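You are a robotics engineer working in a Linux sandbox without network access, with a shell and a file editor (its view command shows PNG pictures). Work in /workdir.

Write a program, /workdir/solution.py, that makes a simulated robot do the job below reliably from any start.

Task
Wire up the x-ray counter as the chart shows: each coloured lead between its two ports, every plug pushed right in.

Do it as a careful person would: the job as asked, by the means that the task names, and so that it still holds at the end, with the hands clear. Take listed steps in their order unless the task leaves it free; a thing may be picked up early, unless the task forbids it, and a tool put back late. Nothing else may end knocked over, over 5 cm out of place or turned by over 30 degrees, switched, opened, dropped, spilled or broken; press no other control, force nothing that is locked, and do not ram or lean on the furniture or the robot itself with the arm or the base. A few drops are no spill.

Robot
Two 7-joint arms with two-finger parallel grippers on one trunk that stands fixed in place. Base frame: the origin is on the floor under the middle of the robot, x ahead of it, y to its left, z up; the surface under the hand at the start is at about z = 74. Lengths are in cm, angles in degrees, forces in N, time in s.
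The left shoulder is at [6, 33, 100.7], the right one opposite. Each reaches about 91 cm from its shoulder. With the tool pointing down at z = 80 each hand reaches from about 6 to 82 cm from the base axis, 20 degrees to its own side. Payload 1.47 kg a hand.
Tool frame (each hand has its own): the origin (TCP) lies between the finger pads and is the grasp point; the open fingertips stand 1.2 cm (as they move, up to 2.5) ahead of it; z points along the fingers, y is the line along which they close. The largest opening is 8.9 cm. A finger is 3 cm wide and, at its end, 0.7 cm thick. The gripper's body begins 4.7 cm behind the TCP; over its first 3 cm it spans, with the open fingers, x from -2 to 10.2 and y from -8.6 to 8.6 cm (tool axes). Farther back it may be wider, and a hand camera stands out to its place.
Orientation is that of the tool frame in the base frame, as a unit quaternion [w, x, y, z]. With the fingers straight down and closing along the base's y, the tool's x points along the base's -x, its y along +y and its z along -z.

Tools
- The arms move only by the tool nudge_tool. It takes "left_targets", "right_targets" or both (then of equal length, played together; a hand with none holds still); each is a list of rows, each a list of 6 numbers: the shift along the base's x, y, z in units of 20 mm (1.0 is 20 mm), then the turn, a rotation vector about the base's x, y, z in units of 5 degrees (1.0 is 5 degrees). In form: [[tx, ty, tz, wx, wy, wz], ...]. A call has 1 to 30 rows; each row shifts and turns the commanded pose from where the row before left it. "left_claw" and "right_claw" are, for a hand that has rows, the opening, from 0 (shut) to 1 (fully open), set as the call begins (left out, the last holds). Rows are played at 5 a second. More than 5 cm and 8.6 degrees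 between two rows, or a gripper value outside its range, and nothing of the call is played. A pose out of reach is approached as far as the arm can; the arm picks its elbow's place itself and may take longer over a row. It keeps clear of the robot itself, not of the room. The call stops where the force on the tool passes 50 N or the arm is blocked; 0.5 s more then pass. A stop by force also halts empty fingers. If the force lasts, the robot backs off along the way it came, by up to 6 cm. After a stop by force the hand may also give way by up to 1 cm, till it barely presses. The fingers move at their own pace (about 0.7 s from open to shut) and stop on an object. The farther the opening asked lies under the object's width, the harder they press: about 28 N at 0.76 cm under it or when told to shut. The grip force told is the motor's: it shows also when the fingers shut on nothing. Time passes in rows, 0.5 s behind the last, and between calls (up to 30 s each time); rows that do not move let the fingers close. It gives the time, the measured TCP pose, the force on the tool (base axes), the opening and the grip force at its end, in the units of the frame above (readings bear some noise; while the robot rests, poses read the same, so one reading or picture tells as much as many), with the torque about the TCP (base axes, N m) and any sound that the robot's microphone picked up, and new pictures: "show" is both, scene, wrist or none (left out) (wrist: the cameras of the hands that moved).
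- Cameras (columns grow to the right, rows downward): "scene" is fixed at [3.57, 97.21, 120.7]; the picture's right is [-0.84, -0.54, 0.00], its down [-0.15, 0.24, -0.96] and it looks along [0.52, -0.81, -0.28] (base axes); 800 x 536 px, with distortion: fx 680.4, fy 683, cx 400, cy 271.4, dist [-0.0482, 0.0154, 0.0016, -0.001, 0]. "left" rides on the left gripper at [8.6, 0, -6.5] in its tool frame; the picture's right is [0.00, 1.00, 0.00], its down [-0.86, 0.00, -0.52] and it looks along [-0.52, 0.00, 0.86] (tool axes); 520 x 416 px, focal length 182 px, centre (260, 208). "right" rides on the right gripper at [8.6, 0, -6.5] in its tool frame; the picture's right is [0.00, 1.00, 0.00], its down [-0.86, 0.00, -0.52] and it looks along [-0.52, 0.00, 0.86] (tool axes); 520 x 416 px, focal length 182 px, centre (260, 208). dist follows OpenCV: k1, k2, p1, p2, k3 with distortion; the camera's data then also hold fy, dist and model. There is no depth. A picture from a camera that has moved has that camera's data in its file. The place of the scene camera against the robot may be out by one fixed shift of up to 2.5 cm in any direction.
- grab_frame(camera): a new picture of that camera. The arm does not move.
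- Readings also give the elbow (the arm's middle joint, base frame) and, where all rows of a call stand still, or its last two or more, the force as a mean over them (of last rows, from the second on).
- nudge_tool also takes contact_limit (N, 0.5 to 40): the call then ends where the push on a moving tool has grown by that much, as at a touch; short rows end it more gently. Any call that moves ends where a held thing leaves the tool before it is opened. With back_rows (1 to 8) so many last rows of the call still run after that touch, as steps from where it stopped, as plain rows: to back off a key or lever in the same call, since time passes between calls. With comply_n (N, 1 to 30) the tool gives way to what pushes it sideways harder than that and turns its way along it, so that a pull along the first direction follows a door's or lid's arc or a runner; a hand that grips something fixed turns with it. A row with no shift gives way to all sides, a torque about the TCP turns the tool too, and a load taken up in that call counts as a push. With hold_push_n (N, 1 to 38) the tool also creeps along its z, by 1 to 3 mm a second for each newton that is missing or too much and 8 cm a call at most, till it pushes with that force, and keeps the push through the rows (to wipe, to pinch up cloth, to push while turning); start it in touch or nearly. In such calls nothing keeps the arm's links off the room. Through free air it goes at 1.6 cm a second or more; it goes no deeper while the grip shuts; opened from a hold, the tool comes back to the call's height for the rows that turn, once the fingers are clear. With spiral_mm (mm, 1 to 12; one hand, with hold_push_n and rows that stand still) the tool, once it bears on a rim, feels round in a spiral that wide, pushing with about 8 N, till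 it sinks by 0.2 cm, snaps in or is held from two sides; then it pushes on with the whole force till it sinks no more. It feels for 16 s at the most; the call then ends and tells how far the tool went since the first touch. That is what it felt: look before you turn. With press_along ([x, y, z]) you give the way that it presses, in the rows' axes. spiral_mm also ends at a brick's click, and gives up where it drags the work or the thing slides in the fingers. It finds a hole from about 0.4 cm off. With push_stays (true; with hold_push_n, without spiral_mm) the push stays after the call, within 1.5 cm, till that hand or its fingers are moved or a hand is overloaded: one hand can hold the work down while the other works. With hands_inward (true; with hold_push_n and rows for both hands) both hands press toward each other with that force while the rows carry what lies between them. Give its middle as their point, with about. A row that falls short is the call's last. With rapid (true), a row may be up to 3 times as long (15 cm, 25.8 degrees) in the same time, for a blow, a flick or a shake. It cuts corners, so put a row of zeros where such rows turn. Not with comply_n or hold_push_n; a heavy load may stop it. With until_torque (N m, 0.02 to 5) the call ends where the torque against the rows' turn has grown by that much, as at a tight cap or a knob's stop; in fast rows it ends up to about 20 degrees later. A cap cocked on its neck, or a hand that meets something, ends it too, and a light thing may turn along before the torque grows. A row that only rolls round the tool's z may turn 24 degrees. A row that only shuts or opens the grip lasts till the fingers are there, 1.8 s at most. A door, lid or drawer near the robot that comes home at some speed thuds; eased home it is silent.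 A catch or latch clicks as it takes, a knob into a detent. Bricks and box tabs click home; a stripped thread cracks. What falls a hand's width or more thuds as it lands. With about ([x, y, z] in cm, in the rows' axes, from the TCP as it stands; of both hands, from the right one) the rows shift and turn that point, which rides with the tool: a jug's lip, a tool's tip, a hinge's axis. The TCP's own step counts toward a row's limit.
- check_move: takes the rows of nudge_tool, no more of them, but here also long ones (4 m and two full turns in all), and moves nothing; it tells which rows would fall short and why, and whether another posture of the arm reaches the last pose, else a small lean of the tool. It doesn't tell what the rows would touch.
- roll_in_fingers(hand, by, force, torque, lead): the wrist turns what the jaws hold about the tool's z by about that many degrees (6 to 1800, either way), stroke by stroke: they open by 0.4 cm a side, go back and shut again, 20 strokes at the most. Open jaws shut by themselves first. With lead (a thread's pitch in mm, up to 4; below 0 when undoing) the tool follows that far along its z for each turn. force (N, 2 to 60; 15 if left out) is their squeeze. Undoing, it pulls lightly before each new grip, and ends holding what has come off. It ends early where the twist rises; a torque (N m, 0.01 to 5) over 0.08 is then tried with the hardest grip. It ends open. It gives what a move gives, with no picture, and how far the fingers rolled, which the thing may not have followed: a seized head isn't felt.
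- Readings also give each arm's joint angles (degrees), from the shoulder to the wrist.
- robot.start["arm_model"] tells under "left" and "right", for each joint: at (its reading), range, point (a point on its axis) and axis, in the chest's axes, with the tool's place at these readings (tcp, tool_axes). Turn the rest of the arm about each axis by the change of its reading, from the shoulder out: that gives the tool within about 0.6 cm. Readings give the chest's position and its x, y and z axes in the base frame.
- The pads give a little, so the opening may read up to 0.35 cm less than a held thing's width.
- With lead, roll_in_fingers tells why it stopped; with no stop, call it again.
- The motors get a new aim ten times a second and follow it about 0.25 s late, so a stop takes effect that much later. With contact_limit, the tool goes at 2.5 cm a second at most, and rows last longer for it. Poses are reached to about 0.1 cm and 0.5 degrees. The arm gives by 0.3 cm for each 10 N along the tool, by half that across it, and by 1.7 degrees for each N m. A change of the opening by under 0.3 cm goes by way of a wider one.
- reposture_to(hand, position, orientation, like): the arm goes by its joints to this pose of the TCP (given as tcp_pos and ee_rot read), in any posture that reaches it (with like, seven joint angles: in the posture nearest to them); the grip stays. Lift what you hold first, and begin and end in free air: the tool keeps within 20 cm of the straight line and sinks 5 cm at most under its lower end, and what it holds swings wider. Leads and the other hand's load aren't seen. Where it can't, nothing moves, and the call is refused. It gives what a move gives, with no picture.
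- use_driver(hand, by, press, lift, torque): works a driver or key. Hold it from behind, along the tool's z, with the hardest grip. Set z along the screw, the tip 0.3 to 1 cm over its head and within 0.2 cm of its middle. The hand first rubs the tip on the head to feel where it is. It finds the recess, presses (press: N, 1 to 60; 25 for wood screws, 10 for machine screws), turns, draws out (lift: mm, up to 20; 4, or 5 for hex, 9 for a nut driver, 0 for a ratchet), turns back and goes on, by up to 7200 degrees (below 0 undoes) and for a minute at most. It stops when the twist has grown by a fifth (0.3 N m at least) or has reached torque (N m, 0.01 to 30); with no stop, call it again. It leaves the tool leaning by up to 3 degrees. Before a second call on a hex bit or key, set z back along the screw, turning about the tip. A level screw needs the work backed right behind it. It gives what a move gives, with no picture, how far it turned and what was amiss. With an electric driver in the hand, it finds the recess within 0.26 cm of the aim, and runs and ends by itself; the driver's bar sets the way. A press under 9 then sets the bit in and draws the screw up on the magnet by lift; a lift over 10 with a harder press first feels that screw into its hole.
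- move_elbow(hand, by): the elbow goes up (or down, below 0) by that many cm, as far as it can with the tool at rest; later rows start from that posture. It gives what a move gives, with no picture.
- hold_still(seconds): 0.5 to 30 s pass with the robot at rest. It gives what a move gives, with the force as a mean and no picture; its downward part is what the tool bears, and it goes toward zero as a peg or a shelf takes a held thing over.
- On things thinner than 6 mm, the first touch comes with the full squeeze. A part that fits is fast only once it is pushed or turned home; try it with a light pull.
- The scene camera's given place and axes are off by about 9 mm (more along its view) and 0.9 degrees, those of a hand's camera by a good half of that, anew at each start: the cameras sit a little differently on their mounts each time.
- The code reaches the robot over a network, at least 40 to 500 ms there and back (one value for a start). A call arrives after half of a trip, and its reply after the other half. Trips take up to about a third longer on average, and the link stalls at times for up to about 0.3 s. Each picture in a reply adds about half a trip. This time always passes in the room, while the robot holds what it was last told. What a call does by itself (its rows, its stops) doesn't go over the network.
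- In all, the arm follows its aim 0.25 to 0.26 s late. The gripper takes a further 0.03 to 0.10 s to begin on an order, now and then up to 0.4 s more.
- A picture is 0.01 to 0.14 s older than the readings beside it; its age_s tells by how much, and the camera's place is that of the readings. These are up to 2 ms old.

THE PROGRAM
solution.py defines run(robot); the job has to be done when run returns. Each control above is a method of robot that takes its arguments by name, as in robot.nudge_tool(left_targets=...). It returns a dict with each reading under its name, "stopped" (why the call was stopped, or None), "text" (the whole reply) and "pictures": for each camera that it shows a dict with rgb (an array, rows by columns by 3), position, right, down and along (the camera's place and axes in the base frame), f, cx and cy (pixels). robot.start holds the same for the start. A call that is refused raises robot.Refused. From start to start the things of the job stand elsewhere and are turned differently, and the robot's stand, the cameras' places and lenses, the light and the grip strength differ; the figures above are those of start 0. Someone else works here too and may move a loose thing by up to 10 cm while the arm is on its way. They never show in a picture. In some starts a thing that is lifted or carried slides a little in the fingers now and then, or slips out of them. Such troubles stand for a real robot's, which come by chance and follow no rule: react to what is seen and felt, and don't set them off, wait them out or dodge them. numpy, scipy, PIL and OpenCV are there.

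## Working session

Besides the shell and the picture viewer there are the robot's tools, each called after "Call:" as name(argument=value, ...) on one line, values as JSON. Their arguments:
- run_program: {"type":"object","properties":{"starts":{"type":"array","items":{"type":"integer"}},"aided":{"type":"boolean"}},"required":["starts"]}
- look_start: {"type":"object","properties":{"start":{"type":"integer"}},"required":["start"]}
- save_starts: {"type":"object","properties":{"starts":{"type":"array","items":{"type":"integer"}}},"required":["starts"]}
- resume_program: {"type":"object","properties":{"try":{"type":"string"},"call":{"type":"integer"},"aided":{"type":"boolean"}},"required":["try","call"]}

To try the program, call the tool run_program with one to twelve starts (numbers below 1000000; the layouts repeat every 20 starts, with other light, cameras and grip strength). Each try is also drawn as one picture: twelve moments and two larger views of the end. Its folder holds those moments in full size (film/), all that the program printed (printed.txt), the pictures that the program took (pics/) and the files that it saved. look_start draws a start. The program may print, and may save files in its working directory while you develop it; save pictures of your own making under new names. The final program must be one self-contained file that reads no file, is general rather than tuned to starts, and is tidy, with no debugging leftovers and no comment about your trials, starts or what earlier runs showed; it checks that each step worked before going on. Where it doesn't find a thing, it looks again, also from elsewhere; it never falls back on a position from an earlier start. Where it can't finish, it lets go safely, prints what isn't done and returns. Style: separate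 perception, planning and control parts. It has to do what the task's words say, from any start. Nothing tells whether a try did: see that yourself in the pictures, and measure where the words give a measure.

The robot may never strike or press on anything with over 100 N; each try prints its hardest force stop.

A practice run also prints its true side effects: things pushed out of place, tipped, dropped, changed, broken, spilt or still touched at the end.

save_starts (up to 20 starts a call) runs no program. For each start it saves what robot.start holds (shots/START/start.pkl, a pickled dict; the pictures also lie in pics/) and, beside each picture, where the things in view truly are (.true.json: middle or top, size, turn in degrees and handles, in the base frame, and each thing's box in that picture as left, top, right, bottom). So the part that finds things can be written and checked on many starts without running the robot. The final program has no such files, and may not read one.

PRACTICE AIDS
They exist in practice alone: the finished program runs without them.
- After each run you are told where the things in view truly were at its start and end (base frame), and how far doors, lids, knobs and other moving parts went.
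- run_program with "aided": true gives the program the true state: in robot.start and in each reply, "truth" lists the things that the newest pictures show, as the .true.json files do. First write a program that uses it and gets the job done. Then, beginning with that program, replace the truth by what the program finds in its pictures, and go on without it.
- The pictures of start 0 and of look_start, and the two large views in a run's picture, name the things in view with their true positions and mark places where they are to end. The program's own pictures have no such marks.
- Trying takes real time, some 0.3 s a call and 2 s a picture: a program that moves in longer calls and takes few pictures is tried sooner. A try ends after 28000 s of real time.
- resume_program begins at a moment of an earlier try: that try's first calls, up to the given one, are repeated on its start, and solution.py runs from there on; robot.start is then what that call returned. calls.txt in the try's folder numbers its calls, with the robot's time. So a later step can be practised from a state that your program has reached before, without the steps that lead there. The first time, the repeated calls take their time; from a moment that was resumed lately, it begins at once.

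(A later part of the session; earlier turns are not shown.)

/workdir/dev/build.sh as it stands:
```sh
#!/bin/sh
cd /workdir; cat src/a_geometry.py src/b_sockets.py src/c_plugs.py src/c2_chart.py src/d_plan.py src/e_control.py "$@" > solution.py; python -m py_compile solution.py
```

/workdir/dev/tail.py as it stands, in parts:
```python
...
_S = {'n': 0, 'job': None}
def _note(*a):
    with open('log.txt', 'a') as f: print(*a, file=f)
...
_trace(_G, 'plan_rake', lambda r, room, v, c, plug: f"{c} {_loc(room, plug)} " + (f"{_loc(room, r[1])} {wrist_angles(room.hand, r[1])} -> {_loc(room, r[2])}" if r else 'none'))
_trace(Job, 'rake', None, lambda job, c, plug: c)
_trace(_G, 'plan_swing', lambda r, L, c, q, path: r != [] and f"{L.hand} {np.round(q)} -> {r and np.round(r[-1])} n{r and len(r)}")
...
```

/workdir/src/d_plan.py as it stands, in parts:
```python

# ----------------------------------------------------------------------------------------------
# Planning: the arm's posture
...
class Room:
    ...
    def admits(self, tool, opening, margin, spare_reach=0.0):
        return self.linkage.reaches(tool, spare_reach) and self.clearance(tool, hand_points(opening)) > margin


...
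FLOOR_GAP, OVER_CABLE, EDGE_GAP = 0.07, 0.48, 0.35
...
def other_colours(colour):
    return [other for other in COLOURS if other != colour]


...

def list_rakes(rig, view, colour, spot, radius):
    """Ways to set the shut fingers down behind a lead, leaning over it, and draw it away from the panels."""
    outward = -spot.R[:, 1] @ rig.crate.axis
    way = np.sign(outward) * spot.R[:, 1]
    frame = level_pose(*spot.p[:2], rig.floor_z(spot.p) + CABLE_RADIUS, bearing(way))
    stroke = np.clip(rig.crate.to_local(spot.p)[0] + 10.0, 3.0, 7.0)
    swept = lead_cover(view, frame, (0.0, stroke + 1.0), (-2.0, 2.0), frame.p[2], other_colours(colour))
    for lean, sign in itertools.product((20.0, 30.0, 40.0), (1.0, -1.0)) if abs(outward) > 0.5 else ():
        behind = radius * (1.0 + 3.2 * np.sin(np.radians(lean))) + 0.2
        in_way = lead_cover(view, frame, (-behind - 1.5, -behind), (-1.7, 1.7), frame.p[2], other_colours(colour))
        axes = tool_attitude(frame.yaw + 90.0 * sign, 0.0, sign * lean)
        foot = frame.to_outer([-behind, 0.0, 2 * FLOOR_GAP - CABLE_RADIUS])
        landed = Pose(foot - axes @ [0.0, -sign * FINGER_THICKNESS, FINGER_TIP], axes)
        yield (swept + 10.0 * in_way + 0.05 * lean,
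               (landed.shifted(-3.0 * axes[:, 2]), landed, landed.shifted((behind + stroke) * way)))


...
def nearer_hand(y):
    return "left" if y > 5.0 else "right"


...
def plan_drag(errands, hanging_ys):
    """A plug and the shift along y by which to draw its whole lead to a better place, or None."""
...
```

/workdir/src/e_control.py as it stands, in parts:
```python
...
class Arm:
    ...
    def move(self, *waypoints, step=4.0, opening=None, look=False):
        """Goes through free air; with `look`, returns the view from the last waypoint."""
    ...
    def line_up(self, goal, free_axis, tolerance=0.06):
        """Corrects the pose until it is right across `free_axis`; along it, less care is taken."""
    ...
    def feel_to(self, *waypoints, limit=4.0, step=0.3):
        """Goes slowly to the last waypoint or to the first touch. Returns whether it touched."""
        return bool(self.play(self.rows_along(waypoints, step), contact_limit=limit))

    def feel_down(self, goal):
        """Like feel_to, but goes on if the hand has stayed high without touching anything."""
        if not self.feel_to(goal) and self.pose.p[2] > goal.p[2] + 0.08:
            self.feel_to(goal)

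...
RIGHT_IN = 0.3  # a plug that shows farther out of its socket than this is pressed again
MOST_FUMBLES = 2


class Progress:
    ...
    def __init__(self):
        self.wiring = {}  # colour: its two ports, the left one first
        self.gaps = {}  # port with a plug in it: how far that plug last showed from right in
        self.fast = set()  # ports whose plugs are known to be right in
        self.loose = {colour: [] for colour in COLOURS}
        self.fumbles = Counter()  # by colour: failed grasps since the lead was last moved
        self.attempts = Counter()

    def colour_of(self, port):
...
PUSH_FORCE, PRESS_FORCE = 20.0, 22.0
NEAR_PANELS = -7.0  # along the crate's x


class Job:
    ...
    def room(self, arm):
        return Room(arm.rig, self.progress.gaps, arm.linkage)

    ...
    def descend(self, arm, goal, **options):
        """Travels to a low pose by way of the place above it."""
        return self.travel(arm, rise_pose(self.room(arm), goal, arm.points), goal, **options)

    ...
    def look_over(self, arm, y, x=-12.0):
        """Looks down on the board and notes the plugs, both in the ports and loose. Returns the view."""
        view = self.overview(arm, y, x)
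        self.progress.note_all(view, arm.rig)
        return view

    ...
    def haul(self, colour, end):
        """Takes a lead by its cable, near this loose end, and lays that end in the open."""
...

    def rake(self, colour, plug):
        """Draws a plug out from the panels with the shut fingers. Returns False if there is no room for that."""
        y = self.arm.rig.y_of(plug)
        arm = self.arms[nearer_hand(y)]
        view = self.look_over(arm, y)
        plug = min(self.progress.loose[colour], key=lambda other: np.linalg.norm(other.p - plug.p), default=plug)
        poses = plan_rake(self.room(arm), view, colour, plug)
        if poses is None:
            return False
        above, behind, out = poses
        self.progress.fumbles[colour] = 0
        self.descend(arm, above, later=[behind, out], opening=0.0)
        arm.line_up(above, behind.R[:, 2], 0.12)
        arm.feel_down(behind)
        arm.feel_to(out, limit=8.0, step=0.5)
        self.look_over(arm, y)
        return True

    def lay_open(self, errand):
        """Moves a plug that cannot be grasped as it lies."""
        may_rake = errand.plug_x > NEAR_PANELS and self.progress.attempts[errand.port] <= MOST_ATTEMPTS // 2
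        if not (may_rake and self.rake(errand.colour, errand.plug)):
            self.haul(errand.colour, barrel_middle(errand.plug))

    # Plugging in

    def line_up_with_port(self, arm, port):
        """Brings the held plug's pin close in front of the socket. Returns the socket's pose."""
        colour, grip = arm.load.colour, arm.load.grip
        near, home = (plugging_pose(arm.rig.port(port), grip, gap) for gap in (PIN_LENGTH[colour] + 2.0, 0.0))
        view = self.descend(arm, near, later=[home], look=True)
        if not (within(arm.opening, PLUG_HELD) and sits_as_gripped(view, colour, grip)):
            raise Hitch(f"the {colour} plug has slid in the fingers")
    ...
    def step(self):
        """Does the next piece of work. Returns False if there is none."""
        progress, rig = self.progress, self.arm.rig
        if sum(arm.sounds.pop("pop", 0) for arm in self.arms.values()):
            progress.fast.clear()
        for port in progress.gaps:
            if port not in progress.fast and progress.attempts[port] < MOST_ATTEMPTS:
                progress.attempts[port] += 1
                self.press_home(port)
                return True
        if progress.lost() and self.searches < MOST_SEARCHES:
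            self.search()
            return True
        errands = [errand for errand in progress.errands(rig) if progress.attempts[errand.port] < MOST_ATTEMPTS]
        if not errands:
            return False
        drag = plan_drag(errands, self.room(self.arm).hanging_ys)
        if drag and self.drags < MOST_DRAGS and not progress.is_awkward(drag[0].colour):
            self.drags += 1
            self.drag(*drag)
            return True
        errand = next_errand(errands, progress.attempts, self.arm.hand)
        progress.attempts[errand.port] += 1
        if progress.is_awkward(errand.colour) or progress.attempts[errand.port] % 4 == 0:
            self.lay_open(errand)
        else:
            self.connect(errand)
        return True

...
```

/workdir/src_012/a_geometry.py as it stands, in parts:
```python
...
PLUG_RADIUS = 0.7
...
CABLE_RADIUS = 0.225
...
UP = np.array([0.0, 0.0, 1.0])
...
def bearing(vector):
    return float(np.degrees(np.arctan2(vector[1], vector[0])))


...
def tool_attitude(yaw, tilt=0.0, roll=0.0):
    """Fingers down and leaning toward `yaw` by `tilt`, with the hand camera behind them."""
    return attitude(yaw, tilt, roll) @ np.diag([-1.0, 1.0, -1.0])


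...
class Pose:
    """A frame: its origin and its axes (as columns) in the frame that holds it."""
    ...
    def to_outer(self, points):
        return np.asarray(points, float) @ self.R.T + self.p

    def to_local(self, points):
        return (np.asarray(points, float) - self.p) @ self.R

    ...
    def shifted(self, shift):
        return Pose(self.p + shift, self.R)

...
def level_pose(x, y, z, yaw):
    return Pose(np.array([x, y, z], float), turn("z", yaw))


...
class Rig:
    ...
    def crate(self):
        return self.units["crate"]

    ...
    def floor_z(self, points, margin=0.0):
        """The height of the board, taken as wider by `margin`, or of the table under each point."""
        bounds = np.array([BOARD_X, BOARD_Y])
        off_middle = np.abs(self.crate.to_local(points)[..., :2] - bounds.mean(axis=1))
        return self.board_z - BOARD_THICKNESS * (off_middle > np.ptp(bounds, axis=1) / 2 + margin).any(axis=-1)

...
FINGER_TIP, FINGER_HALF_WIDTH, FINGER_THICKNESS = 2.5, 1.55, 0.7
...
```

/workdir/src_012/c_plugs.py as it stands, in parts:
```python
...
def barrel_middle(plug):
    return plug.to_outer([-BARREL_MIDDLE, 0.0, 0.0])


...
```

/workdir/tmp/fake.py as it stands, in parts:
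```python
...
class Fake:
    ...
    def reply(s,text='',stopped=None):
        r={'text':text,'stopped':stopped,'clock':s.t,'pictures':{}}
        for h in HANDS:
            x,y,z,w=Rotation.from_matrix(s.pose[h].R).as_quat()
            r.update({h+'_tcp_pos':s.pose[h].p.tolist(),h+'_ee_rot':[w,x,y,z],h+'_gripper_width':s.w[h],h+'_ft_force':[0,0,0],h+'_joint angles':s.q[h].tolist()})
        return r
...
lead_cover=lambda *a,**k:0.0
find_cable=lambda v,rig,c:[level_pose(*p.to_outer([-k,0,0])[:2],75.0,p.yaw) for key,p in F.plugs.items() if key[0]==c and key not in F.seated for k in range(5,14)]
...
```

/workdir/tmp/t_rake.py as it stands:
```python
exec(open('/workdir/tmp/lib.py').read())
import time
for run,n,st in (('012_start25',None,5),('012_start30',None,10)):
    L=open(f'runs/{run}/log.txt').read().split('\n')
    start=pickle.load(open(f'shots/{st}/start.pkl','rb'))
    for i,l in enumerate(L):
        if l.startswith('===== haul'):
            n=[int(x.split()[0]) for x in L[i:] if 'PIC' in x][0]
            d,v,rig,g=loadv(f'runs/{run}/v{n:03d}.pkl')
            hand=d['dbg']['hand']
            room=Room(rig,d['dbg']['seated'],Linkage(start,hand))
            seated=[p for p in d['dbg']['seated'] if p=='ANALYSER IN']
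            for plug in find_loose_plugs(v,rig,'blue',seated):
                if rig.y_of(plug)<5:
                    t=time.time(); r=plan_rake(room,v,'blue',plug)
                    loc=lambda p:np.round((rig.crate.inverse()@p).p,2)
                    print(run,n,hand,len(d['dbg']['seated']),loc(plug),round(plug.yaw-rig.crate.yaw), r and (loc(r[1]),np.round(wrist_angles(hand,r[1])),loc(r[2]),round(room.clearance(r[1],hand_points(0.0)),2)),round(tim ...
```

```bash
cd /workdir && python - <<'E'
p='src/d_plan.py'; s=open(p).read()
a=s.index('def list_rakes('); b=s.index('# ------',a)
s=s[:a]+'''def is_cornered(rig, plug):
    """Whether a plug lies so near the panels that the hand has little room beside it."""
    return rig.crate.to_local(barrel_middle(plug))[0] > -5.4


def list_rakes(rig, view, colour, spot, radius):
    """Ways to set the shut fingers down behind a lead, leaning over it, and draw it away from the panels."""
    outward = -spot.R[:, 1] @ rig.crate.axis
    way = np.sign(outward) * spot.R[:, 1]
    frame = level_pose(*spot.p[:2], rig.floor_z(spot.p) + CABLE_RADIUS, bearing(way))
    stroke = np.clip(rig.crate.to_local(spot.p)[0] + 9.5, 4.0, 8.0)
    swept = lead_cover(view, frame, (0.0, stroke + 1.0), (-2.0, 2.0), frame.p[2], other_colours(colour))
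    for lean, sign in itertools.product((20.0, 30.0, 40.0), (1.0, -1.0)) if abs(outward) > 0.5 else ():
        behind = radius * (1.0 + 3.0 * np.sin(np.radians(lean))) + 0.2
        in_way = lead_cover(view, frame, (-behind - 1.5, -behind), (-1.7, 1.7), frame.p[2], other_colours(colour))
        axes = tool_attitude(frame.yaw + 90.0 * sign, 0.0, sign * lean)
        foot = frame.to_outer([-behind, 0.0, 2 * FLOOR_GAP - CABLE_RADIUS])
        landed = Pose(foot - axes @ [0.0, -sign * FINGER_THICKNESS, FINGER_TIP], axes)
        yield (swept + 10.0 * in_way + 0.05 * lean,
               (landed.shifted(-3.0 * axes[:, 2]), landed, landed.shifted((behind + stroke) * way)))


def plan_rake(room, view, colour, plug):
    """The tool's poses for raking a plug out by its barrel or its cable: above, behind and out; or None."""
    barrel = level_pose(*barrel_middle(plug), plug.yaw)
    spots = [(barrel, PLUG_RADIUS)] + [(spot, CABLE_RADIUS) for spot in find_cable(view, room.rig, colour)
                                       if 2.8 < np.linalg.norm(spot.p - barrel.p) < 10.0]
    rakes = [(cost + np.linalg.norm(spot.p - barrel.p), poses) for spot, radius in spots
             for cost, poses in list_rakes(room.rig, view, colour, spot, radius)]
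    return next((poses for _, poses in sorted(rakes, key=lambda rake: rake[0])
                 if all(room.admits(pose, 0.0, 0.3) for pose in poses)), None)


'''+s[b:]
open(p,'w').write(s)

p='src/e_control.py'; s=open(p).read()
a=s.index('    def rake(self'); b=s.index('    # Plugging in')
s=s[:a]+'''    def rake(self, errand):
        """Draws a plug out from the panels with the shut fingers."""
        arm = self.arms[nearer_hand(errand.plug_y)]
        view = self.look_over(arm, errand.plug_y)
        plug = min(self.progress.loose[errand.colour], default=errand.plug,
                   key=lambda other: np.linalg.norm(other.p - errand.plug.p))
        poses = plan_rake(self.room(arm), view, errand.colour, plug)
        if poses is None:
            self.progress.rakes[errand.port] = MOST_RAKES
            return
        above, behind, out = poses
        self.descend(arm, above, later=[behind, out], opening=0.0)
        arm.line_up(above, behind.R[:, 2], 0.12)
        arm.feel_down(behind)
        arm.feel_to(out, limit=8.0, step=0.5)
        self.progress.fumbles[errand.colour] = 0
        self.look_over(arm, errand.plug_y)

'''+s[b:]
s=s.replace("            self.lay_open(errand)\n","            self.haul(errand.colour, barrel_middle(errand.plug))\n")
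s=s.replace("NEAR_PANELS = -7.0  # along the crate's x\n","")
s=s.replace("MOST_FUMBLES = 2\n","MOST_FUMBLES, MOST_RAKES = 2, 3\n")
s=s.replace("        self.attempts = Counter()\n","        self.attempts, self.rakes = Counter(), Counter()  # by port\n")
s=s.replace('''            return False
        drag = plan_drag(''','''            return False
        for errand in errands:
            if is_cornered(rig, errand.plug) and progress.rakes[errand.port] < MOST_RAKES:
                progress.rakes[errand.port] += 1
                self.rake(errand)
                return True
        drag = plan_drag(''')
open(p,'w').write(s)
p='dev/tail.py'; s=open(p).read()
s=s.replace("lambda job, c, plug: c)","lambda job, e: e.colour)")
open(p,'w').write(s)
E
python tmp/t_rake.py | head -3
cat > dev/x3.py <<'E'


# stress: after the three drags the right blue plug is pushed toward the panel; stops after blueR is in
_drag = Job.drag
def _drag2(job, errand, shift):
    _drag(job, errand, shift)
    if errand.colour != 'blue' or _S.get('pushed'): return
    _S['pushed'] = True
    arm = job.arms['right']; job.look_over(arm, -8.0)
    plug = min(job.progress.loose['blue'], key=arm.rig.y_of)
    x, y, _ = arm.rig.crate.to_local(barrel_middle(plug))
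    _note('## after drag', x, y)
    k = int(abs(job.robot.start['right_tcp_pos'][0] * 100 + job.robot.start['left_tcp_pos'][1] * 100)) % 4
    target = (-4.2, -3.4, -2.4, -1.4)[k]
    axes = arm.rig.crate.R @ tool_attitude(0.0, 8.0)
    def at(xf): 
        return Pose(arm.rig.crate.to_outer([xf, y + 0.8, 0.55]) - axes @ [-FINGER_HALF_WIDTH, 0, FINGER_TIP], axes)
    job.descend(arm, at(x - 1.3).shifted(2 * UP), opening=0.0)
    arm.feel_down(at(x - 1.3)); arm.feel_to(at(target - 0.7), limit=8.0, step=0.4)
    arm.move(at(target - 1.7), step=1.0)
    job.look_over(arm, -8.0)
    print('pushed to', target, [np.round(arm.rig.crate.to_local(barrel_middle(p)), 1) for p in job.progress.loose['blue']], 'from', round(x, 1))
Job.drag = _drag2
_step = Job.step
def _step2(job):
    if 'AMPLIFIER OUT' in job.progress.gaps or job.progress.attempts['AMPLIFIER OUT'] > 7: raise KeyboardInterrupt
    return _step(job)
Job.step = _step2
_run3 = run
def run(robot):
    try: _run3(robot)
    except KeyboardInterrupt: print('sim', _S['job'].arm.reply['clock'])
E
dev/build.sh dev/tail.py dev/x3.py && cat tmp/fake.py | head -60
```

```text
012_start25 79 right 1 [-3.42 -8.4   0.7 ] -77 (array([-5.14,  1.56,  2.73]), array([-90.,  -0.,  20.]), array([-9.8 ,  1.56,  2.73]), 1.21) 0.4
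012_start25 93 right 1 [-6.13 -5.29  0.7 ] -58 (array([-10.46,   2.98,   2.73]), array([-47.,  -0.,  20.]), array([-13.89,  -0.18,   2.73]), 5.07) 0.2
012_start25 238 right 7 [-2.47 -6.63  0.7 ] -45 (array([-9.06,  0.73,  2.73]), array([-57.,  -0.,  20.]), array([-12.95,  -1.83,   2.73]), 0.94) 0.2
exec(open('/workdir/tmp/lib.py').read())
W={"red": ["DETECTOR HV", "HV SUPPLY OUT"], "green": ["DETECTOR SIGNAL", "AMPLIFIER IN"], "blue": ["ANALYSER IN", "AMPLIFIER OUT"], "yellow": ["ANALYSER OUT", "COUNTER IN"]}
class Refused(Exception): pass
class Fake:
    Refused=Refused
    def __init__(s,n,seed=0,chaos=0.0):
        s.start=load(f'shots/{n}/start.pkl'); s.rng=np.random.default_rng(seed); s.chaos=chaos
        T=json.load(open(glob.glob(f'shots/{n}/pics/*scene.true.json')[0])); T=T if isinstance(T,list) else T['things']
        c=[t for t in T if t['name']=='module crate'][0]; yaw=wrap(c['yaw']+90) if 'yaw' in c else 0
        crate=level_pose(*c['centre'][:2],74.8,yaw)@level_pose(-7,0,0,0)
        s.rig=Rig({'crate':crate,'detector':crate@level_pose(0,30,0,0)})
        s.plugs={}
        for col,x,a,b in (('blue',-6.05,-16.7,22.7),('red',-9.8,-5.8,37.8),('yellow',-13.45,-13.7,25.8),('green',-17.2,-22.2,40.3)):
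            s.plugs[col,0]=crate@level_pose(x,a,.7,-90); s.plugs[col,1]=crate@level_pose(x,b,.7,90)
        s.seated={}; s.held={h:None for h in HANDS}
        s.L={h:Linkage(s.start,h) for h in HANDS}; s.q={h:np.array(s.start[h+'_joint angles']) for h in HANDS}
        s.pose={h:s.L[h].chain(s.q[h])[0] for h in HANDS}; s.w={h:8.87 for h in HANDS}; s.t=0; s.swings=0; s.log=[]; s.ext={h:[] for h in HANDS}; s.near=99
    def reply(s,text='',stopped=None):
        r={'text':text,'stopped':stopped,'clock':s.t,'pictures':{}}
        for h in HANDS:
            x,y,z,w=Rotation.from_matrix(s.pose[h].R).as_quat()
            r.update({h+'_tcp_pos':s.pose[h].p.tolist(),h+'_ee_rot':[w,x,y,z],h+'_gripper_width':s.w[h],h+'_ft_force':[0,0,0],h+'_joint angles':s.q[h].tolist()})
        return r
    def record(s,h):
        _,P,_=s.L[h].chain(s.q[h]); s.ext[h].append(np.r_[s.q[h],SIDE[h]*P[3,1],P[3,2],np.linalg.norm(P[5]-P[0]),s.L[h].strain(s.q[h],s.rig.crate),s.t])
        o=other_hand(h); Q=s.L[o].chain(s.q[o])[1]
        def seg(P,T): return np.vstack([np.linspace(P[3],P[5],6),np.linspace(P[5],T.p,5),T.to_outer([[10,0,-8]])])
        s.near=min(s.near,np.linalg.norm(seg(P,s.pose[h])[:,None]-seg(Q,s.pose[o]),axis=-1).min())
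    def reposture_to(s,hand,position,orientation,like):
        s.q[hand]=s.L[hand].solve(np.array(like),s.pose[hand]); s.t+=1.3; s.swings+=1; s.record(hand); s.log.append(f'{s.t:.0f} swing {hand} {np.round(like)}'); return s.reply()
    def nudge_tool(s,show='none',**k):
        h='left' if 'left_targets' in k else 'right'; rows=k[h+'_targets']; text=''
        assert 1<=len(rows)<=30
        if h+'_claw' in k:
            w=k[h+'_claw']*8.87
            if w<1.3 and not s.held[h]:
                for key,p in s.plugs.items():
                    if key not in s.seated and np.linalg.norm(s.pose[h].to_local(p.p)[1])<.6 and np.linalg.norm(s.pose[h].p-p.p)<4.5:
                        s.held[h]=(key,s.pose[h].inverse()@p,p)
            if w>1.6 and s.held[h]:
                key,_,orig=s.held[h]; s.held[h]=None; p=s.plugs[key]; oth=(key[0],1-key[1])
                port=[x for x in PORTS if np.linalg.norm(s.rig.port(x).p-p.p)<1.0]
                if not port: s.plugs[key]=p=level_pose(*p.p[:2],75.5,p.yaw)
                if port:
                    s.seated[key]=port[0]
                    if oth not in s.seated and s.chaos:
                        l=s.rig.crate.inverse()@s.plugs[oth]; r=s.rng.normal(size=3)*s.chaos
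                        s.plugs[oth]=s.rig.crate@level_pose(np.clip(l.p[0]+3*r[0],-24,-3),l.p[1]+3*r[1],.7,l.yaw+20*r[2])
                elif oth not in s.seated: s.plugs[oth]=s.plugs[oth].shifted(s.rig.crate.R[:,1]*((p.p-orig.p)@s.rig.crate.R[:,1]))
            s.w[h]=1.4 if s.held[h] else w
        for r in rows:
            assert np.linalg.norm(r[:3])*2<=5 and np.linalg.norm(r[3:])*5<=8.6,r
            s.pose[h]=Pose(s.pose[h].p+2*np.array(r[:3]),Rotation.from_rotvec(5*np.array(r[3:]),degrees=True).as_matrix()@s.pose[h].R)
            if np.abs(r).max()>0: s.q[h]=s.L[h].solve(s.q[h],s.pose[h]); s.record(h)
            s.t+=.2
        s.t+=.9
        if s.held[h]: s.plugs[s.held[h][0]]=s.pose[h]@s.held[h][1]
        if 'hold_push_n' in k: text='heard: snap'
        return s.reply(text)
class View:
```

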